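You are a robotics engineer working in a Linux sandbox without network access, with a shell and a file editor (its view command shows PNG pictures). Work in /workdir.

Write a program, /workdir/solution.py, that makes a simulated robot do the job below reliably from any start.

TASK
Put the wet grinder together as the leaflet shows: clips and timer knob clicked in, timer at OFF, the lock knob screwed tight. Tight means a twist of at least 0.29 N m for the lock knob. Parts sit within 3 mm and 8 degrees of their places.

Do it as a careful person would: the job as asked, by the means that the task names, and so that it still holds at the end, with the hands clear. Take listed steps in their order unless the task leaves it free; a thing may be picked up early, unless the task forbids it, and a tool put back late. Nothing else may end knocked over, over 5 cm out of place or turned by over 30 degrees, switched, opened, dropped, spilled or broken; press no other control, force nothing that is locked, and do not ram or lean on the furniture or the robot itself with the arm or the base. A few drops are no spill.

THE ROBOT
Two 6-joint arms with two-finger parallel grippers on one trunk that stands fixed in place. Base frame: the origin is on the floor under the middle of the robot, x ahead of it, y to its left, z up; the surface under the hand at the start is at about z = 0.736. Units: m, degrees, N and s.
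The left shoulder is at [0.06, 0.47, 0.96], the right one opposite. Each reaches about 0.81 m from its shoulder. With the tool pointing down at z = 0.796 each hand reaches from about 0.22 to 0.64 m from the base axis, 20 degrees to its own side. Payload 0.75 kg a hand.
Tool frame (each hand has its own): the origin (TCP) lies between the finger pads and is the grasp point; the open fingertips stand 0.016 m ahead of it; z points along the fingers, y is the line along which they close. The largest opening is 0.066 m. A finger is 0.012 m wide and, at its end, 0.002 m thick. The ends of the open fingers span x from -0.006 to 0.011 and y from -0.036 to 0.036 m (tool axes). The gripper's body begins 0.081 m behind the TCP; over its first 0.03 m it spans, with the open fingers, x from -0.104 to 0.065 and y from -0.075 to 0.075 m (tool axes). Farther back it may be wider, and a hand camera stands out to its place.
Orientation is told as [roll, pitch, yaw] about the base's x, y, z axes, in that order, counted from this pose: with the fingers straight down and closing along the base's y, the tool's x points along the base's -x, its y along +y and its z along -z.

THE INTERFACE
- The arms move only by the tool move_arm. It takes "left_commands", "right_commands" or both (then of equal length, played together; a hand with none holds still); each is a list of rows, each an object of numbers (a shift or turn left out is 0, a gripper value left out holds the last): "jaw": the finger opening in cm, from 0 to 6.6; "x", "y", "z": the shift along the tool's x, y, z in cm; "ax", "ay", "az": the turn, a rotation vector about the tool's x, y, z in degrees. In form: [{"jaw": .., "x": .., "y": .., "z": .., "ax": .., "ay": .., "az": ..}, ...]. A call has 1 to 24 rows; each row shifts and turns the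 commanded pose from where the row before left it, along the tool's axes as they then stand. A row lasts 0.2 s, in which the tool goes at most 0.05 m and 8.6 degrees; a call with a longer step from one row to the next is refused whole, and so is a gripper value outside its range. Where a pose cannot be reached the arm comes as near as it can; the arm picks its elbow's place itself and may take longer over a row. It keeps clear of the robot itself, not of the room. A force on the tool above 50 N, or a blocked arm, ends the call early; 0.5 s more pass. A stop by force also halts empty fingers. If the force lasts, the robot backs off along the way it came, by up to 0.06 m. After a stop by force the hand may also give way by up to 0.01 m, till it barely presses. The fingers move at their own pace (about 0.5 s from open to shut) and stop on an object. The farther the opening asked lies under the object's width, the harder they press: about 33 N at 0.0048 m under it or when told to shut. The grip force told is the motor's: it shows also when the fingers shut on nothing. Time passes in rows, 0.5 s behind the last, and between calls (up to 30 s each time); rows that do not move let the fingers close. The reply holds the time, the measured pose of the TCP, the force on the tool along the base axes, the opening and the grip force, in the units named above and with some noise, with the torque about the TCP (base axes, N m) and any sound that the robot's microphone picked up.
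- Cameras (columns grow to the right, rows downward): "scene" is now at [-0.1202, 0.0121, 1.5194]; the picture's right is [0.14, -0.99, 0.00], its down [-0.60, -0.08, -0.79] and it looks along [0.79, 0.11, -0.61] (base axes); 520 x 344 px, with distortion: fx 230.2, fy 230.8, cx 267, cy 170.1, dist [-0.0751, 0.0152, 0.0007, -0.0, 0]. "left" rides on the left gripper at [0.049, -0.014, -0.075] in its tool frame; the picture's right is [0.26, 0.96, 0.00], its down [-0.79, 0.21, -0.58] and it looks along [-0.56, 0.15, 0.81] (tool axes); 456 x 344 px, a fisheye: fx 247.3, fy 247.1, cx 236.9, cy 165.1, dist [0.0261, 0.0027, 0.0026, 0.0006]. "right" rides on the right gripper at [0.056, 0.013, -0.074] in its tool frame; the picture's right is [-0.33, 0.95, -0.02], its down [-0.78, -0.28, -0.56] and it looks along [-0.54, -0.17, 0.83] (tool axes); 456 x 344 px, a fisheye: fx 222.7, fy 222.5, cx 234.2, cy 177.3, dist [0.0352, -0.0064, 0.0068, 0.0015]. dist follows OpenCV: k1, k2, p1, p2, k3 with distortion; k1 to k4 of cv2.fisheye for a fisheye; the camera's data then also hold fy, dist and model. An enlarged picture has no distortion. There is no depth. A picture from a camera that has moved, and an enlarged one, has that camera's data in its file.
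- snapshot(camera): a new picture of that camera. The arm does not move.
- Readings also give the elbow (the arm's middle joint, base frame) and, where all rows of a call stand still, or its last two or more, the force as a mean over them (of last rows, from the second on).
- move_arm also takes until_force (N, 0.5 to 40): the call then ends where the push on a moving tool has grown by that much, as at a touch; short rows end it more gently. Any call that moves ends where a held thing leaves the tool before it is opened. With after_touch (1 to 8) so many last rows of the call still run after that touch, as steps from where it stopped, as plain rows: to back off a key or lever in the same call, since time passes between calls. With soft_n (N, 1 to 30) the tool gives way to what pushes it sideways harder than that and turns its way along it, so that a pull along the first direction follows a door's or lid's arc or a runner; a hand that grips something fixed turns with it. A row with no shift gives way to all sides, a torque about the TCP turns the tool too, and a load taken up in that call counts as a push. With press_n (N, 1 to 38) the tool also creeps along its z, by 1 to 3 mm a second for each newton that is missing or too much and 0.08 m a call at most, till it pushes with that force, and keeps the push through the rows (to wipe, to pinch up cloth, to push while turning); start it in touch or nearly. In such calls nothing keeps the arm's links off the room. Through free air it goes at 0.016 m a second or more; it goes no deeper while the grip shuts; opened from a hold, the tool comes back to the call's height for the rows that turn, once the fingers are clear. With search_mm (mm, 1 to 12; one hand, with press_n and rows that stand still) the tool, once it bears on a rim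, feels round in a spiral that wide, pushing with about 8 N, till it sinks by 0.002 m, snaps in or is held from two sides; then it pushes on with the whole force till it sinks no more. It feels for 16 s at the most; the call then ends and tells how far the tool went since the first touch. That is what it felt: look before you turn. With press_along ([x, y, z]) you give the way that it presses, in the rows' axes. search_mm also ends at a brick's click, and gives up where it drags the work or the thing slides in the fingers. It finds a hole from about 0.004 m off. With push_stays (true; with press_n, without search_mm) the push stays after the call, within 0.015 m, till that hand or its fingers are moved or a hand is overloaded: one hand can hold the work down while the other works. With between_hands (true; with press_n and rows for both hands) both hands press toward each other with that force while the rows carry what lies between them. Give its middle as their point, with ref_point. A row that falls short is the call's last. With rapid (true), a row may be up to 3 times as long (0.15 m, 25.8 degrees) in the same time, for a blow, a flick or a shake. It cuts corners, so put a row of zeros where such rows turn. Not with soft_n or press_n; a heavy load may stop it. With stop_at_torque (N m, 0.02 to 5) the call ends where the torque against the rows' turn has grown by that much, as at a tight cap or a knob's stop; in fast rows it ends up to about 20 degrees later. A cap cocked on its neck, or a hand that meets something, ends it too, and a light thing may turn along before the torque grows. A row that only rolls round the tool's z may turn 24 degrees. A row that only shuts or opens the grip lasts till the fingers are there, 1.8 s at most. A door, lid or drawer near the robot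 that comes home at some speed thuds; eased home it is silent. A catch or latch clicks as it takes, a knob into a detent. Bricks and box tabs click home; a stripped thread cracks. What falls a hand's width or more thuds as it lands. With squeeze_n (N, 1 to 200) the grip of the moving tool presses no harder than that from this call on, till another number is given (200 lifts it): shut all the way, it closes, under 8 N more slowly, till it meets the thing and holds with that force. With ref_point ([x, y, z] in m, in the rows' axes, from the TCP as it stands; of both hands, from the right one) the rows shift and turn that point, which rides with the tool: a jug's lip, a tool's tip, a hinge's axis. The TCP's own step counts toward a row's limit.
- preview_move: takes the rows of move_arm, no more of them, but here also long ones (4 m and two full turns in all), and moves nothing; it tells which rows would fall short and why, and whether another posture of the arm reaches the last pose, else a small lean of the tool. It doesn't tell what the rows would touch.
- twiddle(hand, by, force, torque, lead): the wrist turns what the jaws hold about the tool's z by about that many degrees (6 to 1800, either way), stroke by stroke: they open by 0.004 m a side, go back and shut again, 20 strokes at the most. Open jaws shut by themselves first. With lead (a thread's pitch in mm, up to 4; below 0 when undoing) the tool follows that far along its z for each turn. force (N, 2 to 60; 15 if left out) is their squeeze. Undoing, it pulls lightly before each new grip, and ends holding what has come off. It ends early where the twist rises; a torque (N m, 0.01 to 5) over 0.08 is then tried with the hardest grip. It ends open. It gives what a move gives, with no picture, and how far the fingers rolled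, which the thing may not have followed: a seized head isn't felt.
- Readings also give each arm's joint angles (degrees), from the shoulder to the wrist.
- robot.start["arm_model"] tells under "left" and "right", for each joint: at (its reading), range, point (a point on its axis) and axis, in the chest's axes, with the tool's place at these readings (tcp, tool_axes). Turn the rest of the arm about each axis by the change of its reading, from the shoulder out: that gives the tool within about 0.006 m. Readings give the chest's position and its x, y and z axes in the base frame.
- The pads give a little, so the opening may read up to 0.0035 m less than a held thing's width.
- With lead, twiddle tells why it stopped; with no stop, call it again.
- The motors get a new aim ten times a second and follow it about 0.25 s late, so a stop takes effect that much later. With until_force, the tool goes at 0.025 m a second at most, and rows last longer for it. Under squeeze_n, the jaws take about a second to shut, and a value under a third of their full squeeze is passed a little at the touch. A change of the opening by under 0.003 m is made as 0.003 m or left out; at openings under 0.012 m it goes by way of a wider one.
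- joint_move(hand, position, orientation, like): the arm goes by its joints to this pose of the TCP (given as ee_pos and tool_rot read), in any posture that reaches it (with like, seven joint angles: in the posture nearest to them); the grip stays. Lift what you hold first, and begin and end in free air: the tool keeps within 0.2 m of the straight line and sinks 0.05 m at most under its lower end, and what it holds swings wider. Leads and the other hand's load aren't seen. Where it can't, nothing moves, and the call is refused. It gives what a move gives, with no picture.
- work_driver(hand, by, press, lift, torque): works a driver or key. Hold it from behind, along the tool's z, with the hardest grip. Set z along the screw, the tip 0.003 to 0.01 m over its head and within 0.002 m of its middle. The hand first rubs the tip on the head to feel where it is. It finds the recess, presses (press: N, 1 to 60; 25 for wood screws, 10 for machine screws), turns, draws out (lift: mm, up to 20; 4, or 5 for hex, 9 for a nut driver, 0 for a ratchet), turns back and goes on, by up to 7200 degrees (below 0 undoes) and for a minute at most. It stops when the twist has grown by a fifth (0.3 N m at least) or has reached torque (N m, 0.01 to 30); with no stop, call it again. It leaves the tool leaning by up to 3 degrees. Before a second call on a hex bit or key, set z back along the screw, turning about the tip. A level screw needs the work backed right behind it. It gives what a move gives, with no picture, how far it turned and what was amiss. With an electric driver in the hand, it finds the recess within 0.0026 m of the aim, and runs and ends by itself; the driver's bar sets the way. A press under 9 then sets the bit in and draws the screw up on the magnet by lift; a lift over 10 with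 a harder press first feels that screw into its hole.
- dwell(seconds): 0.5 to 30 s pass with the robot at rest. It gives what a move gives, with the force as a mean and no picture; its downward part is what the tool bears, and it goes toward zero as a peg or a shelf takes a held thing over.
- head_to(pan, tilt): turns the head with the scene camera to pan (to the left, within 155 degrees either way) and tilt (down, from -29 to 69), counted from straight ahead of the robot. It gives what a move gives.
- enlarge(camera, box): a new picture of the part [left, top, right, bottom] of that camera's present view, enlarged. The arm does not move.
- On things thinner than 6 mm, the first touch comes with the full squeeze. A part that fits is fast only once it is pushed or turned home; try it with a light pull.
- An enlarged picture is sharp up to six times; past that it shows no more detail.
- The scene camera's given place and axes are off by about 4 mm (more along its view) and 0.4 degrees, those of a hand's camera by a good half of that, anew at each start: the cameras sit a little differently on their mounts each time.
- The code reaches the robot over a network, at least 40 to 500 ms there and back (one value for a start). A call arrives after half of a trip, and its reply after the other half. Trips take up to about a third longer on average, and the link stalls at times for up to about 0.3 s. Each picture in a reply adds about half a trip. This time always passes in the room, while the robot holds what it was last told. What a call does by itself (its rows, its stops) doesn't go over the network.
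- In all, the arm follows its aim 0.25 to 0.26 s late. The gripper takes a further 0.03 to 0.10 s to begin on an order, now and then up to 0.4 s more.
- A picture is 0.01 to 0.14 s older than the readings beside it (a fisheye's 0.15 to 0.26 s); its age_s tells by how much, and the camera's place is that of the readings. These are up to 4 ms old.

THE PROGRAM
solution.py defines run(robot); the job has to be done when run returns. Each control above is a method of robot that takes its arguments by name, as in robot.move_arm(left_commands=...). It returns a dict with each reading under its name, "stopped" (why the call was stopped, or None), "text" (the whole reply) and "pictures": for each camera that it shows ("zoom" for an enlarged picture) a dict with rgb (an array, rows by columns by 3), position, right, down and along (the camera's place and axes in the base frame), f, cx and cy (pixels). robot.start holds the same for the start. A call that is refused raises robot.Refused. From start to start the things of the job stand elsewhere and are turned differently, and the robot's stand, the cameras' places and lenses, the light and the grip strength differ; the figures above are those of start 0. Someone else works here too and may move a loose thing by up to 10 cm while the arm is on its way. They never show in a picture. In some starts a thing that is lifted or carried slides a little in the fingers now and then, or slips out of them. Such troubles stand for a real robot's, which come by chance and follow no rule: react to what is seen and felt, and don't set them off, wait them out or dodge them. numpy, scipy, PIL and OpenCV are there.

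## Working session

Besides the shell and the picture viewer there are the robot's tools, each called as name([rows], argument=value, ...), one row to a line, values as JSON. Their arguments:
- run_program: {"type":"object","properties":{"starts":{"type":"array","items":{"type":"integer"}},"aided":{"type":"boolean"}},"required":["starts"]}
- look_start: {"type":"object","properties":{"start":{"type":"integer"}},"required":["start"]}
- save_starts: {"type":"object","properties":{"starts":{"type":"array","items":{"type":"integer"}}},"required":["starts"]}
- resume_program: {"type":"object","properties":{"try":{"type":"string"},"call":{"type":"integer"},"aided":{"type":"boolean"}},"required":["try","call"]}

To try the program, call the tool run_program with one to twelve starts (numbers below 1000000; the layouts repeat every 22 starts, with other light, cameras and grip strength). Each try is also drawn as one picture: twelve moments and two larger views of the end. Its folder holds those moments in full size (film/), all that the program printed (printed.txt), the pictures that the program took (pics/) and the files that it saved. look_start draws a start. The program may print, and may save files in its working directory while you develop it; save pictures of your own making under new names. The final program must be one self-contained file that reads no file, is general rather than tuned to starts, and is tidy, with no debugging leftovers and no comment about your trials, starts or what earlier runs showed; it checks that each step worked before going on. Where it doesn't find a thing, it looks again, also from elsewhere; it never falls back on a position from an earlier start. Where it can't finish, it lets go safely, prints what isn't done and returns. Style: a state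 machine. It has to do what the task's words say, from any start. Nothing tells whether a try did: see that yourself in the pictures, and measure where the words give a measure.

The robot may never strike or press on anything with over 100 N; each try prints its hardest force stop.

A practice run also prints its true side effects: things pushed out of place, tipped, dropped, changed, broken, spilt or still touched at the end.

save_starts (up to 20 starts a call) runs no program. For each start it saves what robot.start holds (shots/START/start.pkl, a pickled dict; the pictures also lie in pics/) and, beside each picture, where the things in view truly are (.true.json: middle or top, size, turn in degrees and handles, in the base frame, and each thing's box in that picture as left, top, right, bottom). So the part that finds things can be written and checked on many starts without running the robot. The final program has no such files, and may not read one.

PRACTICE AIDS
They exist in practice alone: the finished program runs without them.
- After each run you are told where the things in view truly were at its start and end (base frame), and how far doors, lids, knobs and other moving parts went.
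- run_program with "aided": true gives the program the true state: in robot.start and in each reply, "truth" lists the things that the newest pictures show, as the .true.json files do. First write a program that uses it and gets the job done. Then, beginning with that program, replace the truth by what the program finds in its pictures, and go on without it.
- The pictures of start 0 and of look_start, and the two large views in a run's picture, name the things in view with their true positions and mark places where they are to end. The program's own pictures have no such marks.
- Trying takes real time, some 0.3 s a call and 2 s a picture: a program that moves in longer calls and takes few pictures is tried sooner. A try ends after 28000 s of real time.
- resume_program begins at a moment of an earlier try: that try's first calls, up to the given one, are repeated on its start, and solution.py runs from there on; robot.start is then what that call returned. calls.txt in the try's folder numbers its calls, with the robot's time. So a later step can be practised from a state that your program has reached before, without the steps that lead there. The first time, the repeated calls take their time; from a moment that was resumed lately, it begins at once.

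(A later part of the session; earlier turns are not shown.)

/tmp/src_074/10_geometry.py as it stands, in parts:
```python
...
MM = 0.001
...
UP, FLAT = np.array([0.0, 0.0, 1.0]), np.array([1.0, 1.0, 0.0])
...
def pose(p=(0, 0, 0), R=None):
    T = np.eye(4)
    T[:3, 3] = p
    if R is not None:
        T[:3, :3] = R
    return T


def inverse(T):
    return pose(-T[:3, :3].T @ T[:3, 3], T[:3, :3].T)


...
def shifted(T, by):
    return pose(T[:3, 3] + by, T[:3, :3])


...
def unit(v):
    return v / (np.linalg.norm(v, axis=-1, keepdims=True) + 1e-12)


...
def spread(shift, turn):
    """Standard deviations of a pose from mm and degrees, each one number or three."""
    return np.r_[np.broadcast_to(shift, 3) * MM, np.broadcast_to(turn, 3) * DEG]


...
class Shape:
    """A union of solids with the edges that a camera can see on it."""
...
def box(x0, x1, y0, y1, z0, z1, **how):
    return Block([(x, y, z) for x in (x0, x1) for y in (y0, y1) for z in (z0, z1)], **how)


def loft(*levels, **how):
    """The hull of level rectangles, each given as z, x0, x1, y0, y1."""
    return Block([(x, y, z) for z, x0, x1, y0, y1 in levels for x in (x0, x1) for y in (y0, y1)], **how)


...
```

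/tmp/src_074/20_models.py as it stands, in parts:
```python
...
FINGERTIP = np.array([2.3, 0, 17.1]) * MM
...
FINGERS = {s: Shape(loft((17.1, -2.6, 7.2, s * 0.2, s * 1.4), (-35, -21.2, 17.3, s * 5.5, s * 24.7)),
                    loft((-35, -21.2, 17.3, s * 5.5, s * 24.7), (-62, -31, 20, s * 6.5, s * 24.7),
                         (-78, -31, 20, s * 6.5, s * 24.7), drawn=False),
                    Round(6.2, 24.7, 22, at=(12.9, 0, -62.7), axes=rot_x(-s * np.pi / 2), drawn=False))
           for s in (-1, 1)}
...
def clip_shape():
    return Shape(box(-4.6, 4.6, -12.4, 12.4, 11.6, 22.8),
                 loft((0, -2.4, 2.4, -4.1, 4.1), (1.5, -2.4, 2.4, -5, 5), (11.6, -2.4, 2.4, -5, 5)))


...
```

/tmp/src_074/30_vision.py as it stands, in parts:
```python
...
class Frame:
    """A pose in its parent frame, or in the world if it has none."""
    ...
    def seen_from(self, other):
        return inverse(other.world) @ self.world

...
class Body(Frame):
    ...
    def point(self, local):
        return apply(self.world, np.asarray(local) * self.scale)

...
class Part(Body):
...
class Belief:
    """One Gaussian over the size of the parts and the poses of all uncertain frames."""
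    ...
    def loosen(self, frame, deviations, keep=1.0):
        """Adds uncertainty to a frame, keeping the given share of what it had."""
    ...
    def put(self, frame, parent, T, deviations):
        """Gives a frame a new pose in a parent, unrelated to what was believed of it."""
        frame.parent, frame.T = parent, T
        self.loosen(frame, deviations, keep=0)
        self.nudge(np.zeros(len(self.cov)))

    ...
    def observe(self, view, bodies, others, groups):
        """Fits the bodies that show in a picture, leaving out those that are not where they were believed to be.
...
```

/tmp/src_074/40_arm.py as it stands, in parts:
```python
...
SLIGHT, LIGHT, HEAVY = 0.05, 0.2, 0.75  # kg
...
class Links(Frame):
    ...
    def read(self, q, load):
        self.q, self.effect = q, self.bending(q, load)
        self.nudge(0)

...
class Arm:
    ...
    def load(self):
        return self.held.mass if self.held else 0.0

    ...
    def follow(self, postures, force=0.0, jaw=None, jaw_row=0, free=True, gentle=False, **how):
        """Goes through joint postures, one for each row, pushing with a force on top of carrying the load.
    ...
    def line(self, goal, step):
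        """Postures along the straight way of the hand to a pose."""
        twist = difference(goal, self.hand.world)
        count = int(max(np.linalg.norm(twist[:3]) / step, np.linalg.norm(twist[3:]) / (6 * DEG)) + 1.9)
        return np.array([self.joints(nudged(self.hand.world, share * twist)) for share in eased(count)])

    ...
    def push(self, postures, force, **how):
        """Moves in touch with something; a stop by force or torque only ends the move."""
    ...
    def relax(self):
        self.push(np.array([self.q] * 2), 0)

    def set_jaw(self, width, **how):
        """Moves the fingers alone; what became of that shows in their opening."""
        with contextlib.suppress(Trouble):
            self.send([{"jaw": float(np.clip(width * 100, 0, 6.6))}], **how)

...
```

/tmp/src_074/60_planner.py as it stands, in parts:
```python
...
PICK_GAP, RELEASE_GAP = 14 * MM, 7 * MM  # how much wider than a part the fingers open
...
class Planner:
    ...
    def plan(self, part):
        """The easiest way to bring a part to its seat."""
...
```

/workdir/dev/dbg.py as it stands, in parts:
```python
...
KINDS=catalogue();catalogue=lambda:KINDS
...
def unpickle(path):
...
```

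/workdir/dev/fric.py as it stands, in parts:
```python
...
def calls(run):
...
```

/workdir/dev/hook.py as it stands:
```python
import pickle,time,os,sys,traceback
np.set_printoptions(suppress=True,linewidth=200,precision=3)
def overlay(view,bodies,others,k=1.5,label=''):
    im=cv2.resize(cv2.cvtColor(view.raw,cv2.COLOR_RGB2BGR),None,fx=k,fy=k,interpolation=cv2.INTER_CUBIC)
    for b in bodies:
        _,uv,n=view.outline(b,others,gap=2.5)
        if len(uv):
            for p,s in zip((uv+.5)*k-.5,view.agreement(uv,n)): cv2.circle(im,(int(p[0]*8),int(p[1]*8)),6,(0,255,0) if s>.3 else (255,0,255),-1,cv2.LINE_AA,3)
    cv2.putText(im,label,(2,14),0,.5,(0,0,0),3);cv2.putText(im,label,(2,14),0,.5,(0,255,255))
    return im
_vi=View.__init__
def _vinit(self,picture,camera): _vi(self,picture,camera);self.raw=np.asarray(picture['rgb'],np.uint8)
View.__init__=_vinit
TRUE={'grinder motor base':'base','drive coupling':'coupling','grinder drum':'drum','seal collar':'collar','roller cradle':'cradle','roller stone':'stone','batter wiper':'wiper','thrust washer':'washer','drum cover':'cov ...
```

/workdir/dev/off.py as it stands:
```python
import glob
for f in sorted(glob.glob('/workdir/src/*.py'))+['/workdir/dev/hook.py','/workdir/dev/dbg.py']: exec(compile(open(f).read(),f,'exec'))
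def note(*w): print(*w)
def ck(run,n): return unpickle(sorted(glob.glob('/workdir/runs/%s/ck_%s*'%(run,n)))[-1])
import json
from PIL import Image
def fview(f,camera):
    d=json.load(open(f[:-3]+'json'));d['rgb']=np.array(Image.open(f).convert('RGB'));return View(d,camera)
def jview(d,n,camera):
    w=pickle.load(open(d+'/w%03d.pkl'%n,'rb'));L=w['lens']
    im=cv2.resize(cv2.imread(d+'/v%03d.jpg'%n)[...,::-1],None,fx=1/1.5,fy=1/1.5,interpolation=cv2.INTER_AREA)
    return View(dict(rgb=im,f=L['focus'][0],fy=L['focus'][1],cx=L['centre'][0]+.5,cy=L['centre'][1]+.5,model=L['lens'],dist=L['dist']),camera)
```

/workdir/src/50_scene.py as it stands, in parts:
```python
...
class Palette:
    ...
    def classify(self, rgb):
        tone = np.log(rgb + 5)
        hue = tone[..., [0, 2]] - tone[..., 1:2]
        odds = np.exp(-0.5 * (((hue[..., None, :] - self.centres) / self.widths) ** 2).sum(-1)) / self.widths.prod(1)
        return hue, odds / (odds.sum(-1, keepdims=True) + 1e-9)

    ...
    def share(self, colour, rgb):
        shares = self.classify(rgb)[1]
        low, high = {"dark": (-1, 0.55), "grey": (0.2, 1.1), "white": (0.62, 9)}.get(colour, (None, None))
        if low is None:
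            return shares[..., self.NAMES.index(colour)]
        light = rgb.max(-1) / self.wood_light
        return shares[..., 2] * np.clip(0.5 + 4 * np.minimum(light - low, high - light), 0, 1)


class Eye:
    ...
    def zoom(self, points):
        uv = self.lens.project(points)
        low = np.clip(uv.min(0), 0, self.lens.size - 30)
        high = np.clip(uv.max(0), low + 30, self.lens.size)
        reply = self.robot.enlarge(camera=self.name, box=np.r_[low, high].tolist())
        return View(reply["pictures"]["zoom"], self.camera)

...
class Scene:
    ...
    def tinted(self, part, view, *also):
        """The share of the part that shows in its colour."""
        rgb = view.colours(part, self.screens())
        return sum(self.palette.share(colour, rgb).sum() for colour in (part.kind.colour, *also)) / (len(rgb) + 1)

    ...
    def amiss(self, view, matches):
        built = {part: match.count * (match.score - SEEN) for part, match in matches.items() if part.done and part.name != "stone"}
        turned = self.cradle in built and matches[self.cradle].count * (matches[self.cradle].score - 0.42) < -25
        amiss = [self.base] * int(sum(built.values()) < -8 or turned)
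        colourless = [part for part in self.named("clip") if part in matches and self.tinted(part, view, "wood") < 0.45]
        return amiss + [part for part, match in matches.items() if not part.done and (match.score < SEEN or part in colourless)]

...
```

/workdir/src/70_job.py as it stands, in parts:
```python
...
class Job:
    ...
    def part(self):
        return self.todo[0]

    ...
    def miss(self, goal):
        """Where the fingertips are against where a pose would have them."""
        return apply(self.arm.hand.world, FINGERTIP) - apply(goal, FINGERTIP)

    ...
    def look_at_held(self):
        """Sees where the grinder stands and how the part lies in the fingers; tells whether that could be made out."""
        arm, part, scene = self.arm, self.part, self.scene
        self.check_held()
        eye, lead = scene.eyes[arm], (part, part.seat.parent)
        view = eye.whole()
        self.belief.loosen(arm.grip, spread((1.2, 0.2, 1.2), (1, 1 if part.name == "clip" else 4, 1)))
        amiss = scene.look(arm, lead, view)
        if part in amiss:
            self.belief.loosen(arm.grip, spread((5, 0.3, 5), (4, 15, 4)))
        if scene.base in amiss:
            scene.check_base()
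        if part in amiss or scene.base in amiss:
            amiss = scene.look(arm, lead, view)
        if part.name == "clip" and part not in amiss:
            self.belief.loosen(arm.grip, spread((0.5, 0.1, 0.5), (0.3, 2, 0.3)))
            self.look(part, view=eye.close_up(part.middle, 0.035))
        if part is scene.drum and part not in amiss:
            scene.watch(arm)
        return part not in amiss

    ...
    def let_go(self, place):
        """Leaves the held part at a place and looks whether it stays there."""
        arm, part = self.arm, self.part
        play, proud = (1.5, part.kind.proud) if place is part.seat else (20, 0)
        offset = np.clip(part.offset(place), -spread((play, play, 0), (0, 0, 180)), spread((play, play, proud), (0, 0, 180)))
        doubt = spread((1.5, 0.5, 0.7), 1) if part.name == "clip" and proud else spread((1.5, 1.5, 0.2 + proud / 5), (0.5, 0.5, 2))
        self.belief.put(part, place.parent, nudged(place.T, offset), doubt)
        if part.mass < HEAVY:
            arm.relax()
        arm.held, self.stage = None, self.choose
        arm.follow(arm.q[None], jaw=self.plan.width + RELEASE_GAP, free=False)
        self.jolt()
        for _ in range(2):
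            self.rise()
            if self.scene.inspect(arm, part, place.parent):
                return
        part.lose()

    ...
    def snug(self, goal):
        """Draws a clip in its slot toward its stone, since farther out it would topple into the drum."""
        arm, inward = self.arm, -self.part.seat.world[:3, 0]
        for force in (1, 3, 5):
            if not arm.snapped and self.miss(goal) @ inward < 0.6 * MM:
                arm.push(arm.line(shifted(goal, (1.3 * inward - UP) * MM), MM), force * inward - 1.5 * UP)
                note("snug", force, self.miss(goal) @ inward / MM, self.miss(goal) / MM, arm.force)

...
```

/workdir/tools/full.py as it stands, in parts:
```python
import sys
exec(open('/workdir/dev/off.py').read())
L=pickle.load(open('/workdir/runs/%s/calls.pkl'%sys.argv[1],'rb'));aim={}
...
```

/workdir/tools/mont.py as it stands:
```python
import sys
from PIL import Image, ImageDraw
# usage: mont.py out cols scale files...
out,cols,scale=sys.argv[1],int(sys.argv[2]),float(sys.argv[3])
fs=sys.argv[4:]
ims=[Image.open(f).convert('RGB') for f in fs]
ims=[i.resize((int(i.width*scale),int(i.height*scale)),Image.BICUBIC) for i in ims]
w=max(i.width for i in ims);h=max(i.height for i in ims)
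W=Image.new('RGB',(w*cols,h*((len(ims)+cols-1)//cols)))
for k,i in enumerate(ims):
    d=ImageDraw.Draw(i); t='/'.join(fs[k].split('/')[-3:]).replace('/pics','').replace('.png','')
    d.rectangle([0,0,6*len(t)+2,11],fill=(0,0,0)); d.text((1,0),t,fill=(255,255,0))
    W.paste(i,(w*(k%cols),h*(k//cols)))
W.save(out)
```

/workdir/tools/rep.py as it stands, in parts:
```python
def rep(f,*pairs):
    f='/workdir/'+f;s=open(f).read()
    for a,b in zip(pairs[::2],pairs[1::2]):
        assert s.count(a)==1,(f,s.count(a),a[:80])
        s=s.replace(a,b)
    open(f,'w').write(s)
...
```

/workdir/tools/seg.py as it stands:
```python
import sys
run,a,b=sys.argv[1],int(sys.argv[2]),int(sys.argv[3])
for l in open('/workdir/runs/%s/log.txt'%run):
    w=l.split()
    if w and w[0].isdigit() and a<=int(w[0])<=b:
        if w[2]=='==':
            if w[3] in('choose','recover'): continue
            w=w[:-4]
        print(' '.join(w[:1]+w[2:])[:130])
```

```bash
cd /workdir && cat src/30_vision.py; sed -n '/^class Block/,$p' src/10_geometry.py
```

```text
# ---------------------------------------------------------------- frames, pictures and the belief about them

class Frame:
    """A pose in its parent frame, or in the world if it has none."""
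    size = 6

    def __init__(self, T=None, parent=None):
        self.T = np.eye(4) if T is None else T
        self.parent = parent

    @property
    def world(self):
        return self.T if self.parent is None else self.parent.world @ self.T

    @property
    def at(self):
        return self.world[:3, 3]

    def chain(self):
        return [self] + (self.parent.chain() if self.parent else [])

    def seen_from(self, other):
        return inverse(other.world) @ self.world

    def basis(self):
        """The twists that the frame's unknowns give it."""
        return np.eye(6)

    def nudge(self, change):
        self.T = nudged(self.T, change)


class Body(Frame):
    name = ""

    def __init__(self, shape, T=None, parent=None):
        super().__init__(T, parent)
        self.shape, self.scale = shape, 1.0

    def point(self, local):
        return apply(self.world, np.asarray(local) * self.scale)

    def local(self, points):
        return apply(inverse(self.world), points) / self.scale

    def sized(self, T):
        """Poses from the catalogue, at this body's size."""
        T = np.array(T)
        T[..., :3, 3] *= self.scale
        return T

    @property
    def middle(self):
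        return self.point(self.shape.middle)

    def distance(self, points, limit):
        """Signed distances of points from the body, up to a limit."""
        local = self.local(points)
        near = (np.abs(local - self.shape.middle) < self.shape.half + limit).all(-1)
        distance = np.full(near.shape, limit)
        if near.any():
            distance[near] = np.minimum(self.shape.distance(local[near]) * self.scale, limit)
        return distance

    def hides(self, points, eye):
        return self.shape.hides(self.local(points), self.local(eye))


class Part(Body):
    def __init__(self, kind):
        super().__init__(kind.shape)
        self.kind, self.name, self.mass = kind, kind.name, kind.mass
        self.found = self.handled = self.fast = self.lost_at_seat = False
        self.done = kind.name == "base"
        self.seat = None
        self.last_seen = []

    def lose(self):
        self.found, self.last_seen = self.done, [self.at] + self.last_seen[:3]
        self.lost_at_seat |= bool(self.seat) and np.linalg.norm((self.at - self.seat.at) * FLAT) < 0.03

    def offset(self, place):
        """The twist that takes a place to the part, in the axes of the place's parent."""
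        T = self.seen_from(place.parent) @ self.sized(self.kind.alike)
        return difference(T[(T[:, :3, :3] * place.T[:3, :3]).sum((1, 2)).argmax()], place.T)

    def seated(self):
        """Whether it is in its place, though perhaps not yet pressed or screwed home."""
        play = 8 if self.name == "drum" else 3.5
        return bool(self.seat) and (np.abs(self.offset(self.seat)) < spread((play, play, max(play, self.kind.proud + 0.5)), 6)).all()

    @property
    def goal(self):
        """The pose in which it is best put into its seat."""
        return self.seat.world @ ALLOWANCES.get(self.name, np.eye(4))

    @property
    def entry(self):
        return self.kind.entry * self.scale

    def cloud(self):
        return self.shape.cloud(float(np.clip(self.shape.reach / 14, 2 * MM, 12 * MM))) * self.scale

    def resting(self, spot, R):
        """Its pose when it lies, turned by R, with its middle over a spot of the ground."""
        p = spot - R @ self.shape.middle * self.scale
        p[2] = spot[2] - (self.cloud() @ R[2]).min()
        return pose(p, R)


def camera_pose(picture):
    u, _, vt = np.linalg.svd(np.array([picture["right"], picture["down"], picture["along"]]).T)
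    return pose(picture["position"], u @ vt)


def doubled(normals):
    x, y = normals[..., 0], normals[..., 1]
    return np.stack([x * x - y * y, 2 * x * y], -1)


def sample(image, uv):
    flat = np.asarray(uv, np.float32).reshape(-1, 2)
    grid = np.resize(flat, (len(flat) // 512 + 1, 512, 2))
    values = cv2.remap(image, grid, None, cv2.INTER_LINEAR, borderMode=cv2.BORDER_REPLICATE)
    return values.reshape(-1, *image.shape[2:])[:len(flat)].reshape(uv.shape[:-1] + image.shape[2:])


class View:
    """A picture with its lens and the frame of its camera."""

    def __init__(self, picture, camera):
        self.camera = camera
        self.rgb = cv2.GaussianBlur(np.asarray(picture["rgb"], np.float32), (0, 0), 0.8)
        self.size = np.array(self.rgb.shape[1::-1])
        self.focus = np.array([picture["f"], picture.get("fy", picture["f"])])
        self.centre = np.array([picture["cx"], picture["cy"]]) - 0.5
        self.lens, self.dist = picture.get("model"), picture.get("dist")
        tone = np.log(self.rgb + 25)
        self.tone = tone + 0.7 * (tone - tone.mean(2, keepdims=True))
        self.fields = {}

    def pixels(self, seen):
        """Picture positions of points that are given in the camera's axes."""
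        if self.lens == "fisheye":
            r = np.hypot(seen[..., :1], seen[..., 1:2]) + 1e-12
            a = np.minimum(np.arctan2(r, seen[..., 2:]), 1.5)
            flat = seen[..., :2] * (a / r * np.polyval(np.r_[self.dist[::-1], 1], a * a))
        else:
            flat = seen[..., :2] / np.maximum(seen[..., 2:], 1e-3)
            if self.lens:
                k1, k2, p1, p2, k3 = self.dist
                x, y = flat[..., 0], flat[..., 1]
                rr = x * x + y * y
                gain = 1 + rr * (k1 + rr * (k2 + rr * k3))
                flat = np.stack([x * gain + 2 * p1 * x * y + p2 * (rr + 2 * x * x),
                                 y * gain + 2 * p2 * x * y + p1 * (rr + 2 * y * y)], -1)
        return flat * self.focus + self.centre

    def project(self, points):
        return self.pixels(apply(inverse(self.camera.world), points))

    def shows(self, uv, margin=3):
        inside = ((uv > margin) & (uv < self.size - 1 - margin)).all(-1)
        if self.lens == "fisheye":
            inside &= (((uv - self.centre) / self.focus) ** 2).sum(-1) < 1.04
        return inside

    def pixel_size(self, point):
        return np.linalg.norm(point - self.camera.at) / self.focus[0]

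    def field(self, blur):
        """Edge directions as doubled angles, with a length near 1 on clear edges."""
        if blur not in self.fields:
            gx, gy = (cv2.Scharr(self.tone, -1, *d) / 32 for d in ((1, 0), (0, 1)))
            xx, yy, xy = (gx * gx).sum(2), (gy * gy).sum(2), (gx * gy).sum(2)
            field = np.dstack([xx - yy, 2 * xy]) / (xx + yy + 0.04 ** 2)[..., None]
            self.fields[blur] = cv2.GaussianBlur(field, (0, 0), blur) if blur else field
        return self.fields[blur]

    def unhidden(self, points, bodies):
        keep, eye = self.shows(self.project(points)), self.camera.at
        for body in bodies:
            if keep.any():
                keep[keep] = ~body.hides(points[keep], eye)
        return keep

    def outline(self, body, others=(), gap=3.0):
        """The body's visible edge points (own axes), their picture positions and their normals there."""
        every = max(1, round(gap * self.pixel_size(body.middle) / Shape.SPACING))
        points, along, lifted = body.shape.outline(body.local(self.camera.at), every)
        keep = self.unhidden(body.point(lifted), [other for other in others if other is not body])
        points, along = points[keep], along[keep]
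        uv = self.project(body.point(points))
        run = unit(self.project(body.point(points + 0.1 * MM * along)) - uv)
        return points, uv, run[:, ::-1] * [1, -1]

    def colours(self, part, others):
        """The picture's colours at the points of a part that show."""
        points, eye = part.cloud() / part.scale, part.local(self.camera.at)
        points = part.point(points[~part.shape.hides(points + MM * unit(eye - points), eye)])
        return sample(self.rgb, self.project(points[self.unhidden(points, [other for other in others if other is not part])]))

    def agreement(self, uv, normals, blur=0):
        return (sample(self.field(blur), uv) * doubled(normals)).sum(-1)

    def best_shift(self, uv, normals, span, blur):
        """The shift in pixels at which an outline fits best, and its score there."""
        corner = np.floor(uv.min(0)).astype(int)
        cell = np.round(uv - corner).astype(int)
        w, h = cell.max(0) + 1
        stamp = np.zeros((h, w, 2), np.float32)
        np.add.at(stamp, (cell[:, 1], cell[:, 0]), doubled(normals) / (len(uv) + 10))
        move = np.float32([[1, 0, span - corner[0]], [0, 1, span - corner[1]]])
        area = cv2.warpAffine(self.field(blur), move, (w + 2 * span, h + 2 * span), flags=cv2.INTER_NEAREST)
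        _, score, _, spot = cv2.minMaxLoc(cv2.matchTemplate(area, stamp, cv2.TM_CCORR))
        return np.array(spot) - span, score

    def crossings(self, uv, normals, span):
        """Offsets and weights of the three clearest edges along each normal."""
        steps = np.arange(-span - 1.5, span + 1.6, 0.5)
        line = uv[:, None] + steps[:, None] * normals[:, None]
        side = (normals[:, ::-1] * [1, -1])[:, None]
        tone = sum(sample(self.tone, line + k * side) for k in (-1.3, 0, 1.3)) / 3
        slope = np.linalg.norm(tone[:, 2:] - tone[:, :-2], axis=2)
        a, b, c = slope[:, :-2], slope[:, 1:-1], slope[:, 2:]
        offset = steps[2:-2] + 0.25 * (a - c) / np.minimum(a - 2 * b + c, -1e-9)
        aligned = self.agreement(line[:, 2:-2], normals[:, None])
        weight = np.where((b >= a) & (b > c) & (aligned > 0.1), aligned * b / (b + 0.05), 0)
        best = np.argsort(-weight, axis=1)[:, :3]
        return np.take_along_axis(offset, best, 1), np.take_along_axis(weight, best, 1)


class Match:
    """The edges that a picture shows within a span (pixels) of a body's outline."""

    def __init__(self, view, body, others, span):
        self.view, self.body, self.span = view, body, span
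        self.points, self.uv, self.normals = view.outline(body, others)
        self.count = len(self.points)
        self.offsets, self.weights = view.crossings(self.uv, self.normals, np.ceil(span))
        self.score = view.agreement(self.uv, self.normals).sum() / (self.count + 1)

    def gaps(self):
        """How far each point now lies from its likeliest edge, and the weight of that measurement."""
        moved = self.view.project(self.body.point(self.points)) - self.uv
        gaps = self.offsets - (moved * self.normals).sum(1)[:, None]
        trust = self.weights / (1 + (gaps / (0.6 * self.span)) ** 2) ** 2
        pick = np.arange(self.count), trust.argmax(1)
        noise = np.hypot(0.5, 0.25 * MM / self.view.pixel_size(self.body.middle))
        return gaps[pick], trust[pick] / noise ** 2 / (1 + trust[pick].sum() / 30)

    def evidence(self, flow):
        """What the gaps tell of the body's motion, given that blur and shadows make an outline a little too large or small."""
        gaps, weights = self.gaps()
        stiffness, force = (flow.T * weights) @ flow, (gaps * weights) @ flow
        swelling = stiffness[6] / (stiffness[6, 6] + (self.body.shape.reach / (0.25 * MM)) ** 2)
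        return stiffness - np.outer(swelling, stiffness[6]), force - swelling * force[6]


class Belief:
    """One Gaussian over the size of the parts and the poses of all uncertain frames."""

    def __init__(self):
        self.scale = 1.0
        self.cov = np.array([[0.025 ** 2]])
        self.slots = {}

    def remember(self):
        return self.scale, self.cov.copy(), dict(self.slots), [(f, dict(vars(f))) for f in self.slots]

    def recall(self, memory):
        self.scale, self.cov, self.slots = memory[0], memory[1].copy(), dict(memory[2])
        for frame, values in memory[3]:
            vars(frame).update(values)

    def loosen(self, frame, deviations, keep=1.0):
        """Adds uncertainty to a frame, keeping the given share of what it had."""
        if frame not in self.slots:
            self.slots[frame] = slice(len(self.cov), len(self.cov) + frame.size)
            self.cov = np.pad(self.cov, (0, frame.size))
        slot = self.slots[frame]
        self.cov[slot] *= keep
        self.cov[:, slot] *= keep
        self.cov[slot, slot] += np.diag(deviations ** 2)

    def put(self, frame, parent, T, deviations):
        """Gives a frame a new pose in a parent, unrelated to what was believed of it."""
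        frame.parent, frame.T = parent, T
        self.loosen(frame, deviations, keep=0)
        self.nudge(np.zeros(len(self.cov)))

    def nudge(self, change):
        self.scale *= np.exp(change[0])
        for frame, slot in self.slots.items():
            frame.nudge(change[slot])
            if isinstance(frame, Part):
                frame.scale = self.scale

    def motion(self, frame, other):
        """How the unknowns shift, turn and grow a frame against another, in the world's axes."""
        motion = np.zeros((7, len(self.cov)))
        motion[6, 0] = isinstance(frame, Part)
        for sign, end in ((1, frame), (-1, other)):
            for link in end.chain():
                if link in self.slots:
                    axes = link.parent.world[:3, :3] if link.parent else np.eye(3)
                    shift, turn = axes @ link.basis().reshape(2, 3, -1)
                    shift = shift + np.cross(turn.T, frame.at - link.at).T
                    motion[:6, self.slots[link]] += sign * np.vstack([shift, turn])
        return motion

    @staticmethod
    def flow(view, body, points, normals):
        """How far edge points move along their normals as the body shifts, turns and grows."""
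        world = body.point(points)
        uv = view.project(world + 1e-5 * np.eye(4, 3)[:, None])
        pull = ((uv[:3] - uv[3]) * normals).sum(2).T / 1e-5
        return np.c_[pull, np.cross(world - body.at, pull), (pull * (world - body.at)).sum(1)]

    def sweep(self, view, bodies, others):
        """Tries the three most uncertain ways in which the outlines can move; gives the best change."""
        outlines = [(body, *view.outline(body, others)) for body in bodies]
        flow = np.vstack([self.flow(view, body, p, n) @ self.motion(body, view.camera) for body, p, _, n in outlines])
        if len(flow) < 8:
            return np.zeros(len(self.cov))
        some = slice(None, None, len(flow) // 220 + 1)
        flow = flow[some] / np.sqrt(len(flow[some]))
        variances, modes = np.linalg.eigh(flow @ self.cov @ flow.T)
        sigmas = np.sqrt(np.abs(variances[-3:])) + 1e-6
        ways = self.cov @ flow.T @ modes[:, -3:] / sigmas ** 2
        step = max(1.5, np.prod(5 * sigmas + 2) ** (1 / 3) / 22)
        grid = np.stack(np.meshgrid(*[step * np.arange(-n, n + 1) for n in (2.7 * sigmas / step).round()]), -1).reshape(-1, 3)
        points, drift = [], []
        for body, p, _, _ in outlines:
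            twist, arm = (self.motion(body, view.camera) @ ways).T, (body.point(p) - body.at)[:, None]
            points.append(body.point(p))
            drift.append(twist[:, :3] + np.cross(twist[:, 3:6], arm) + twist[:, 6:] * arm)
        uv = view.project(np.vstack(points)[some] + np.einsum("gk,nkd->gnd", grid, np.vstack(drift)[some]))
        normals = np.vstack([o[3] for o in outlines])[some]
        score = (view.agreement(uv, normals, round(step)) * view.shows(uv)).mean(1)
        return ways @ grid[np.argmax(score * np.exp(-0.015 * ((grid / sigmas) ** 2).sum(1)))]

    def fit(self, pairs, others, spans, start=None):
        """Updates the belief until, for each pair of view and body, the outline lies on the picture's edges."""
        state = np.zeros(len(self.cov)) if start is None else start
        self.nudge(state)
        for span in spans:
            matches = [Match(view, body, others, span) for view, body in pairs]
            used = [(m, self.motion(m.body, m.view.camera), self.flow(m.view, m.body, m.points, m.normals))
                    for m in matches if m.count > 3]
            for _ in range(3):
                information, pull = np.zeros_like(self.cov), np.zeros_like(state)
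                for match, motion, flow in used:
                    stiffness, force = match.evidence(flow)
                    information += motion.T @ stiffness @ motion
                    pull += force @ motion
                damping = np.eye(len(state)) + self.cov @ information
                change = np.linalg.solve(damping, self.cov @ (pull + information @ state)) - state
                self.nudge(change)
                state = state + change
        cov = np.linalg.solve(damping, self.cov)
        self.cov = (cov + cov.T) / 2
        return matches

    def observe(self, view, bodies, others, groups):
        """Fits the bodies that show in a picture, leaving out those that are not where they were believed to be.

        The coarse search goes by the given groups of bodies, which move independently. Gives the matches by body.
        """
        shown = [body for body in bodies if len(view.outline(body, others)[0]) >= 10]
        if not shown:
            return {}
        memory = self.remember()
        groups = [[body for body in group if body in shown] for group in groups]
        start = sum(self.sweep(view, group, others) for group in list(filter(None, groups)) or [shown])
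        matches = {m.body: m for m in self.fit([(view, body) for body in shown], others, (6, 4, 2.5, 2), start)}
        sound = [body for body in shown if matches[body].score > SEEN]
        if len(sound) < len(shown):
            self.recall(memory)
            if sound:
                matches.update({m.body: m for m in self.fit([(view, b) for b in sound], others, (6, 4, 2.5, 2), start)})
        return matches


SEEN = 0.27  # the share of an outline that must lie on edges
class Block:
    """A convex solid, the hull of its corners."""

    def __init__(self, corners, drawn=True):
        self.corners = np.array(corners, float) * MM
        self.drawn = drawn
        self.hull = ConvexHull(self.corners)
        self.planes = np.unique(self.hull.equations.round(7), axis=0)

    def distance(self, points):
        return (points @ self.planes[:, :3].T + self.planes[:, 3]).max(-1)

    def hides(self, points, eye):
        start = points @ self.planes[:, :3].T + self.planes[:, 3]
        rise = self.planes[:, :3] @ eye + self.planes[:, 3] - start
        t = -start / np.where(np.abs(rise) < 1e-12, 1e-12, rise)
        return np.where(rise < 0, t, 0).max(1) < np.where(rise >= 0, t, 1).min(1)

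    def edges(self):
        """Rows of point, direction and the normals of the two faces that meet there."""
        rows = []
        for i, face in enumerate(self.hull.simplices):
            for k, j in enumerate(self.hull.neighbors[i]):
                n1, n2 = self.hull.equations[[i, j], :3]
                if j > i and n1 @ n2 < 0.9995:
                    a, b = self.corners[np.delete(face, k)]
                    n = max(1, round(np.linalg.norm(b - a) / Shape.SPACING))
                    rows += [np.r_[a + (b - a) * (m + 0.5) / n, unit(b - a), n1, n2] for m in range(n)]
        return np.array(rows)

    def limbs(self, eye):
        return np.zeros((0, 9))

    def surface(self, step):
        points = list(self.corners)
        for a, b, c in self.corners[self.hull.simplices]:
            n = int(max(np.linalg.norm(e) for e in (b - a, c - a, c - b)) / step) + 1
            points += [a + (b - a) * i / n + (c - a) * j / n for i in range(n + 1) for j in range(n + 1 - i)]
        return np.array(points)


class Round:
    """A cylinder or cone about the z axis of its frame, with or without a bore."""

    def __init__(self, z0, z1, r0, r1=None, bore=0.0, at=(0, 0, 0), axes=None, drawn=True):
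        self.z0, self.z1, self.r0, self.bore = z0 * MM, z1 * MM, r0 * MM, bore * MM
        self.r1 = self.r0 if r1 is None else r1 * MM
        self.slope = (self.r1 - self.r0) / (self.z1 - self.z0)
        self.frame = pose(np.array(at) * MM, axes)
        self.local = inverse(self.frame)
        self.drawn = drawn
        r = max(self.r0, self.r1)
        self.corners = apply(self.frame, [(x, y, z) for x in (-r, r) for y in (-r, r) for z in (self.z0, self.z1)])

    def radius(self, z):
        return self.r0 + self.slope * (z - self.z0)

    def distance(self, points):
        x, y, z = np.moveaxis(apply(self.local, points), -1, 0)
        r = np.hypot(x, y)
        d = np.maximum((r - self.radius(z)) / np.hypot(1, self.slope), np.maximum(self.z0 - z, z - self.z1))
        d = np.maximum(d, r - max(self.r0, self.r1))
        return np.maximum(d, self.bore - r) if self.bore else d

    def hides(self, points, eye):
        p = apply(self.local, points)
        d = apply(self.local, eye) - p
        dz = np.where(np.abs(d[:, 2]) < 1e-9, 1e-9, d[:, 2])
        ta, tb = (self.z0 - p[:, 2]) / dz, (self.z1 - p[:, 2]) / dz
        lo, hi = np.maximum(np.minimum(ta, tb), 0), np.minimum(np.maximum(ta, tb), 1)
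        grow = self.slope * dz
        curve = (d[:, :2] ** 2).sum(1) - grow ** 2
        nearest = (self.radius(p[:, 2]) * grow - (p[:, :2] * d[:, :2]).sum(1)) / np.maximum(curve, 1e-12)
        t = np.stack([lo, hi, np.clip(nearest, lo, np.maximum(lo, hi))])
        r = np.hypot(p[:, 0] + t * d[:, 0], p[:, 1] + t * d[:, 1])
        return (lo < hi) & (r < self.radius(p[:, 2] + t * dz)).any(0) & (r.max(0) > self.bore)

    def placed(self, points, *directions):
        R = self.frame[:3, :3]
        return np.hstack([apply(self.frame, points)] + [np.broadcast_to(d, points.shape) @ R.T for d in directions])

    @staticmethod
    def spokes(r, step):
        a = np.linspace(0, 2 * np.pi, max(6, int(2 * np.pi * r / step)), endpoint=False)
        return np.c_[np.cos(a), np.sin(a), 0 * a]

    def edges(self):
        rows = []
        for z, r, face in ((self.z0, self.r0, -UP), (self.z1, self.r1, UP)):
            out = self.spokes(r, Shape.SPACING)
            rows.append(self.placed(out * r + z * UP, np.cross(UP, out), unit(out - self.slope * UP), face))
            if self.bore:
                out = self.spokes(self.bore, Shape.SPACING)
                rows.append(self.placed(out * self.bore + z * UP, np.cross(UP, out), -out, face))
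        return np.vstack(rows)

    def limbs(self, eye):
        """Rows of point, direction and normal along the two lines where the sight grazes the mantle."""
        e = apply(self.local, eye)
        c = self.radius(e[2]) / (np.hypot(e[0], e[1]) + 1e-9)
        if abs(c) > 0.97:
            return np.zeros((0, 9))
        n = max(1, round((self.z1 - self.z0) / Shape.SPACING))
        z = (self.z0 + (self.z1 - self.z0) * (np.arange(n) + 0.5) / n)[:, None]
        rows = []
        for side in (-1, 1):
            out = rot_z(heading_of(e) + side * np.arccos(c))[:, 0]
            rows.append(self.placed(out * self.radius(z) + z * UP, unit(UP + self.slope * out), out))
        return np.vstack(rows)

    def surface(self, step):
        rings = [(self.radius(z), z) for z in np.linspace(self.z0, self.z1, int((self.z1 - self.z0) / step) + 2)]
        for z, r in ((self.z0, self.r0), (self.z1, self.r1)):
            rings += [(q, z) for q in np.arange(self.bore, r, step)]
        return apply(self.frame, np.vstack([self.spokes(r, step) * r + z * UP for r, z in rings]))


class Shape:
    """A union of solids with the edges that a camera can see on it."""
    SPACING = 0.8 * MM

    def __init__(self, *solids):
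        self.solids = solids
        corners = np.vstack([s.corners for s in solids])
        self.middle = (corners.min(0) + corners.max(0)) / 2
        self.half = corners.max(0) - self.middle
        self.reach = np.linalg.norm(corners - self.middle, axis=1).max()
        self.top = corners[:, 2].max()
        self.lines = self.outer_edges()
        self.clouds = {}

    def outer_edges(self):
        rows = np.vstack([np.zeros((0, 12))] + [s.edges() for s in self.solids if s.drawn])
        a = (np.arange(24) + 0.5) * np.pi / 12
        u, v = rows[:, None, 6:9], np.cross(rows[:, 3:6], rows[:, 6:9])[:, None]
        around = rows[:, None, :3] + 0.1 * MM * (u * np.cos(a)[:, None] + v * np.sin(a)[:, None])
        inside = np.stack([s.distance(around) < 0 for s in self.solids])
        alone = inside.any(2).sum(0) <= 1
        return rows[alone | (inside.any(0).mean(1) < 0.45)]

    def distance(self, points):
        return np.min([s.distance(points) for s in self.solids], axis=0)

    def hides(self, points, eye):
        hidden = np.zeros(len(points), bool)
        near = np.linalg.norm(np.cross(unit(points - eye), self.middle - eye), axis=1) < self.reach
        if near.any():
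            hidden[near] = np.any([s.hides(points[near], eye) for s in self.solids], axis=0)
        return hidden

    def outline(self, eye, every):
        """Points, directions and slightly lifted points of the edges that face the eye."""
        p, n1, n2 = self.lines[:, :3], self.lines[:, 6:9], self.lines[:, 9:]
        f1, f2 = ((eye - p) * n1).sum(1) > 0, ((eye - p) * n2).sum(1) > 0
        shown = (f1 != f2) | (f1 & ((n1 * n2).sum(1) < 0.6))
        rows = np.vstack([np.c_[self.lines[shown, :6], unit(n1 + n2)[shown]]]
                         + [s.limbs(eye) for s in self.solids if s.drawn])[::every]
        lifted = rows[:, :3] + 0.1 * MM * rows[:, 6:]
        free = ~self.hides(lifted, eye)
        return rows[free, :3], rows[free, 3:6], lifted[free]

    def cloud(self, step):
        if step not in self.clouds:
            points = np.vstack([s.surface(step) for s in self.solids])
            points = points[self.distance(points) > -0.2 * MM]
            self.clouds[step] = points[np.unique((points / step).round(), axis=0, return_index=True)[1]]
        return self.clouds[step]


def box(x0, x1, y0, y1, z0, z1, **how):
    return Block([(x, y, z) for x in (x0, x1) for y in (y0, y1) for z in (z0, z1)], **how)


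def loft(*levels, **how):
    """The hull of level rectangles, each given as z, x0, x1, y0, y1."""
    return Block([(x, y, z) for z, x0, x1, y0, y1 in levels for x in (x0, x1) for y in (y0, y1)], **how)


def cushion(x0, x1, half_y, radius, levels, **how):
    """A box with round corners; each level is a height and an inset."""
    corners = []
    for z, inset in levels:
        for k, (x, y) in enumerate([(x1 - radius, half_y - radius), (x0 + radius, half_y - radius),
                                    (x0 + radius, radius - half_y), (x1 - radius, radius - half_y)]):
            for a in (k + np.linspace(0, 1, 9)) * np.pi / 2:
                corners.append((x + (radius - inset) * np.cos(a), y + (radius - inset) * np.sin(a), z))
    return Block(corners, **how)
```

```bash
cd /workdir && python tools/mont.py /tmp/m.jpg 3 0.7 runs/077_start116/v262.jpg runs/077_start116/v343.jpg runs/071_start76/v250.jpg
```

```text
(no output)
```

View /tmp/m.jpg

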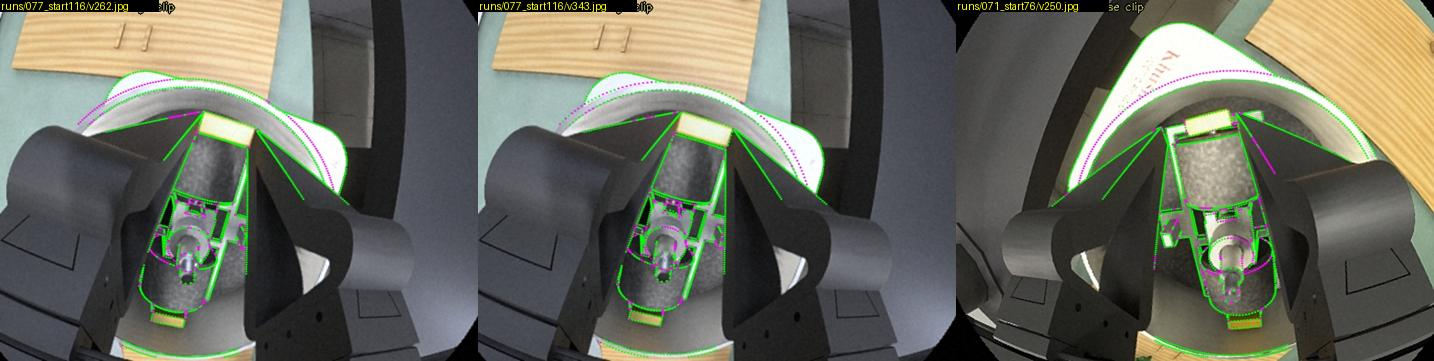

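```bash
cd /workdir && cat > /tmp/cl3.py <<'E'
exec(open('/workdir/dev/off.py').read())
import os
out=[]
for d in sorted(glob.glob('/workdir/runs/0[67]*_start*')):
    if int(os.path.basename(d)[:3])<65 or not os.path.exists(d+'/calls.pkl'): continue
    zs={}
    for f in glob.glob(d+'/pics/*zoom.json'):
        j=json.load(open(f));zs[f]=(j['f'],j['cx'],j['cy'])
    cks=sorted(glob.glob(d+'/ck_*_carry_clip.pkl'))
    for wf in sorted(glob.glob(d+'/w*.pkl')):
        w=pickle.load(open(wf,'rb'));n=int(wf[-7:-4])
        if w['state'] not in('align','release','set_aside') or w['lens']['lens']: continue
        cl=[b for b in w['bodies'] if b[1]=='clip' and b[3]=='grip' and np.linalg.norm(b[2][:3,3]-w['hand'][:3,3])<.06]
        if not cl or np.linalg.norm(w['cam'][:3,3]-w['hand'][:3,3])>.2: continue
        m=[f for f,z in zs.items() if abs(z[0]-w['lens']['focus'][0])<.2 and abs(z[1]-.5-w['lens']['centre'][0])<.2]
        c=[f for f in cks if int(os.path.basename(f)[3:6])<n]
        if m and c:
            J=unpickle(c[-1]);T=J.arm.held.seen_from(J.arm.hand)
            out.append((m[0][:-4]+'png',inverse(w['hand'])@w['cam'],T,w['width'],w['scale'],w['state'],n))
pickle.dump(out,open('/tmp/heldclips.pkl','wb'));print(len(out))
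E
python /tmp/cl3.py
cat > /tmp/cl4.py <<'E'
exec(open('/workdir/dev/off.py').read())
D=pickle.load(open('/tmp/heldclips.pkl','rb'))
stem=loft((0, -2.4, 2.4, -4.1, 4.1), (1.5, -2.4, 2.4, -5, 5), (11.6, -2.4, 2.4, -5, 5))
def ch(w,l,z0,z1,c): return Shape(loft((z0,c-w,w-c,c-l,l-c),(z0+c,-w,w,-l,l),(z1-c,-w,w,-l,l),(z1,c-w,w-c,c-l,l-c)),stem)
shapes={'old':clip_shape(),'wide':Shape(box(-4.8,4.8,-12.45,12.45,11.6,22.6),stem),'wide2':Shape(box(-4.8,4.8,-12.45,12.45,12,22.4),stem),'ch':ch(4.8,12.45,11.4,22.9,.6),'ch1':ch(4.85,12.45,11.4,22.9,.9)}
res={k:[] for k in shapes};ang=[]
for f,cam,T,width,scale,state,n in D:
    view=fview(f,Frame(cam));fing=[Body(FINGERS[s],pose((0,s*width/2,0))) for s in(-1,1)]
    for k,sh in shapes.items():
        B=Belief();B.scale=scale;B.cov[:]=1e-10;p=Part(KINDS[6]);p.shape=sh;g=Frame()
        B.put(g,None,pose(FINGERTIP),spread((2.3,.5,2.3),2));B.put(p,g,pose(-FINGERTIP)@T,spread(0,0))
        h0=p.point([0,0,.0172]);los=unit(h0-cam[:3,3]);m=B.observe(view,[p],fing,[[p]])
        dd=p.point([0,0,.0172])-h0;res[k].append((dd@los/MM,np.linalg.norm(np.cross(dd,los))/MM,m[p].score if p in m else 0))
    ang.append(np.degrees(np.arccos(-los@T[:3,2])))
ang=np.array(ang)
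for lo,hi in((0,18),(18,30),(30,45),(45,60),(60,80),(80,100),(100,180)):
    s=(ang>=lo)&(ang<hi)
    if s.any(): print(lo,hi,s.sum(),*['%s %.1f±%.1f %.2f |'%(k,np.mean(np.array(v)[s,0]),np.std(np.array(v)[s,0]),np.mean(np.array(v)[s,2])) for k,v in res.items()])
E
python /tmp/cl4.py
```

```text
232Traceback (most recent call last):
  File "/tmp/cl4.py", line 12, in <module>
    h0=p.point([0,0,.0172]);los=unit(h0-cam[:3,3]);m=B.observe(view,[p],fing,[[p]])
                                                     ~~~~~~~~~^^^^^^^^^^^^^^^^^^^^^
  File "/workdir/dev/dbg.py", line 21, in _observe
    m=_ob(self,view,bodies,others,*a,**k);p=JOB.todo[0] if JOB.todo else None
                                                           ^^^^^^^^
AttributeError: 'NoneType' object has no attribute 'todo'
```

```bash
cd /workdir && sed -i 's/^D=pickle/Belief.observe=_ob\nD=pickle/' /tmp/cl4.py && time python /tmp/cl4.py
```

```text
0 18 142 old 0.0±1.2 0.79 | wide 0.5±0.7 0.79 | wide2 0.4±0.7 0.80 | ch 0.5±0.7 0.73 | ch1 0.6±0.6 0.68 |
18 30 30 old 0.6±0.3 0.69 | wide 0.8±0.3 0.65 | wide2 0.7±0.4 0.70 | ch 0.7±0.4 0.70 | ch1 0.4±0.5 0.68 |
30 45 21 old 0.7±0.4 0.65 | wide 0.8±0.4 0.60 | wide2 0.7±0.4 0.68 | ch 0.7±0.4 0.69 | ch1 0.2±0.9 0.69 |
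45 60 15 old 0.4±0.3 0.66 | wide 0.5±0.2 0.64 | wide2 0.6±0.2 0.77 | ch 0.6±0.2 0.80 | ch1 0.4±0.3 0.81 |
60 80 3 old 0.4±0.2 0.69 | wide 0.4±0.5 0.72 | wide2 0.5±0.3 0.77 | ch 0.6±0.2 0.83 | ch1 0.6±0.3 0.83 |
80 100 10 old -0.1±0.2 0.80 | wide -0.2±0.3 0.78 | wide2 0.4±0.4 0.74 | ch 0.4±0.2 0.83 | ch1 0.3±0.2 0.86 |
100 180 11 old 0.3±0.3 0.71 | wide 0.4±0.2 0.69 | wide2 0.3±0.3 0.73 | ch 0.3±0.2 0.73 | ch1 0.1±0.3 0.74 |
real	1m47.112s
user	3m11.663s
sys	0m4.896s
```

```bash
cd /workdir && cp -r src /tmp/src_077 && cat > /tmp/e.py <<'E'
from rep import rep
rep('src/20_models.py','''    return Shape(box(-4.6, 4.6, -12.4, 12.4, 11.6, 22.8),
                 loft((0, -2.4, 2.4, -4.1, 4.1), (1.5, -2.4, 2.4, -5, 5), (11.6, -2.4, 2.4, -5, 5)))''','''    return Shape(box(-4.8, 4.8, -12.5, 12.5, 12, 22.5),
                 loft((0, -2.4, 2.4, -4.1, 4.1), (1.5, -2.4, 2.4, -5, 5), (12, -2.4, 2.4, -5, 5)))''')
rep('src/70_job.py','''        if part.mass < HEAVY:
            arm.relax()
        arm.held, self.stage = None, self.choose
        arm.follow(arm.q[None], jaw=self.plan.width + RELEASE_GAP, free=False)
''','''        poised = part.name == "clip" and place is part.seat and not arm.snapped  # the least move of the hand may upset it
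        if part.mass < HEAVY and not poised:
            arm.relax()
        arm.held, self.stage, opening = None, self.choose, self.plan.width + RELEASE_GAP
        arm.set_jaw(opening) if part.mass < SLIGHT else arm.follow(arm.q[None], jaw=opening, free=False)
''','''            if not arm.snapped and self.miss(goal) @ inward < 0.6 * MM:
                arm.push(arm.line(shifted(goal, (1.3 * inward - UP) * MM), MM), force * inward - 1.5 * UP)''',
'''            if not arm.snapped and (self.miss(goal) @ inward < 0.3 * MM or self.miss(goal)[2] > 2.5 * MM):
                arm.push(arm.line(shifted(goal, (inward - UP) * MM), MM), force * inward - (1.5 + 0.4 * force) * UP)''',
'''        self.belief.loosen(arm.grip, spread((1.2, 0.2, 1.2), (1, 1 if part.name == "clip" else 4, 1)))''',
'''        self.belief.loosen(arm.grip, spread((0.8, 0.2, 0.6), 1) if part.name == "clip" else spread((1.2, 0.2, 1.2), (1, 4, 1)))''')
rep('src/50_scene.py','''        shares = self.classify(rgb)[1]
        low, high''','''        if colour == "glare":
            return rgb[..., :2].min(-1) > 235
        shares = self.classify(rgb)[1]
        low, high''','''self.tinted(part, view, "wood") < 0.45]''','''part.parent not in grips
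                      and self.tinted(part, view, "wood", "glare") < 0.45]''','''        colourless = [''','''        grips = [arm.grip for arm in self.arms]
        colourless = [''')
E
PYTHONPATH=tools python /tmp/e.py; ls runs/077_start115/pics | head -20; python tools/seg.py 077_start115 0 32; python tools/mont.py /tmp/m.jpg 2 1 runs/077_start115/pics/006_zoom.png runs/077_start115/pics/007_zoom.png
```

```text
000_left.json
000_left.png
000_right.json
000_right.png
000_scene.json
000_scene.png
005_scene.json
005_scene.png
006_zoom.json
006_zoom.png
007_zoom.json
007_zoom.png
008_zoom.json
008_zoom.png
009_zoom.json
009_zoom.png
010_zoom.json
010_zoom.png
012_zoom.json
012_zoom.png
0 == survey coupling
8 found base 0.549 0.0 [0.525, 0.075, 0.747]
12 found cover 0.63 0.0 [0.412, 0.321, 0.756]
13 found cradle 0.495 0.0 [0.575, -0.17, 0.755]
14 found stone 0.535 0.012 [0.468, -0.146, 0.783]
15 found stone 0.492 0.0 [0.485, -0.265, 0.784]
15 found coupling 0.583 0.0 [0.314, -0.147, 0.754]
15 found wiper 0.621 0.0 [0.479, -0.347, 0.754]
15 found wiper 0.661 0.0 [0.598, -0.309, 0.754]
15 found lock knob 0.544 0.0 [0.364, -0.369, 0.754]
15 found timer knob 0.62 0.0 [0.395, -0.307, 0.754]
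15 found washer 0.686 0.0 [0.343, -0.314, 0.754]
15 found sleeve 0.454 0.083 [0.382, 0.203, 0.765]
15 found clip 0.589 0.0 [0.385, -0.138, 0.759]
15 found clip 0.587 0.343 [0.385, -0.138, 0.759]
15 found collar 0.799 0.0 [0.373, -0.219, 0.754]
15 == calibrate coupling
17 look 4 base:0.62/162 crad:0.00/0 slee:0.09/44 cove:0.35/278
19 look 7 base:0.26/222 crad:0.21/42 ston:-0.08/26 ston:0.08/37 wipe:0.12/27 slee:0.13/41 cove:0.14/342
21 look 11 base:0.61/141 coup:-0.05/48 coll:0.04/22 ston:-0.28/12 ston:0.22/41 clip:-0.14/26 clip:-0.11/24 wipe:0.04/24 slee:0.11/
23 look 10 base:0.45/277 coup:0.09/54 coll:-0.17/14 crad:0.00/219 clip:0.02/29 clip:0.07/29 wipe:-0.35/11 slee:-0.22/18 wash:-0.00
27 look 12 base:0.40/72 coup:0.77/48 crad:0.41/419 wipe:0.37/64
29 look 13 base:0.26/59 coup:0.75/77 crad:0.29/380 wipe:0.34/63
31 look 12 base:0.23/164 coup:0.55/31 crad:0.23/342 ston:0.36/130 ston:0.34/95
```

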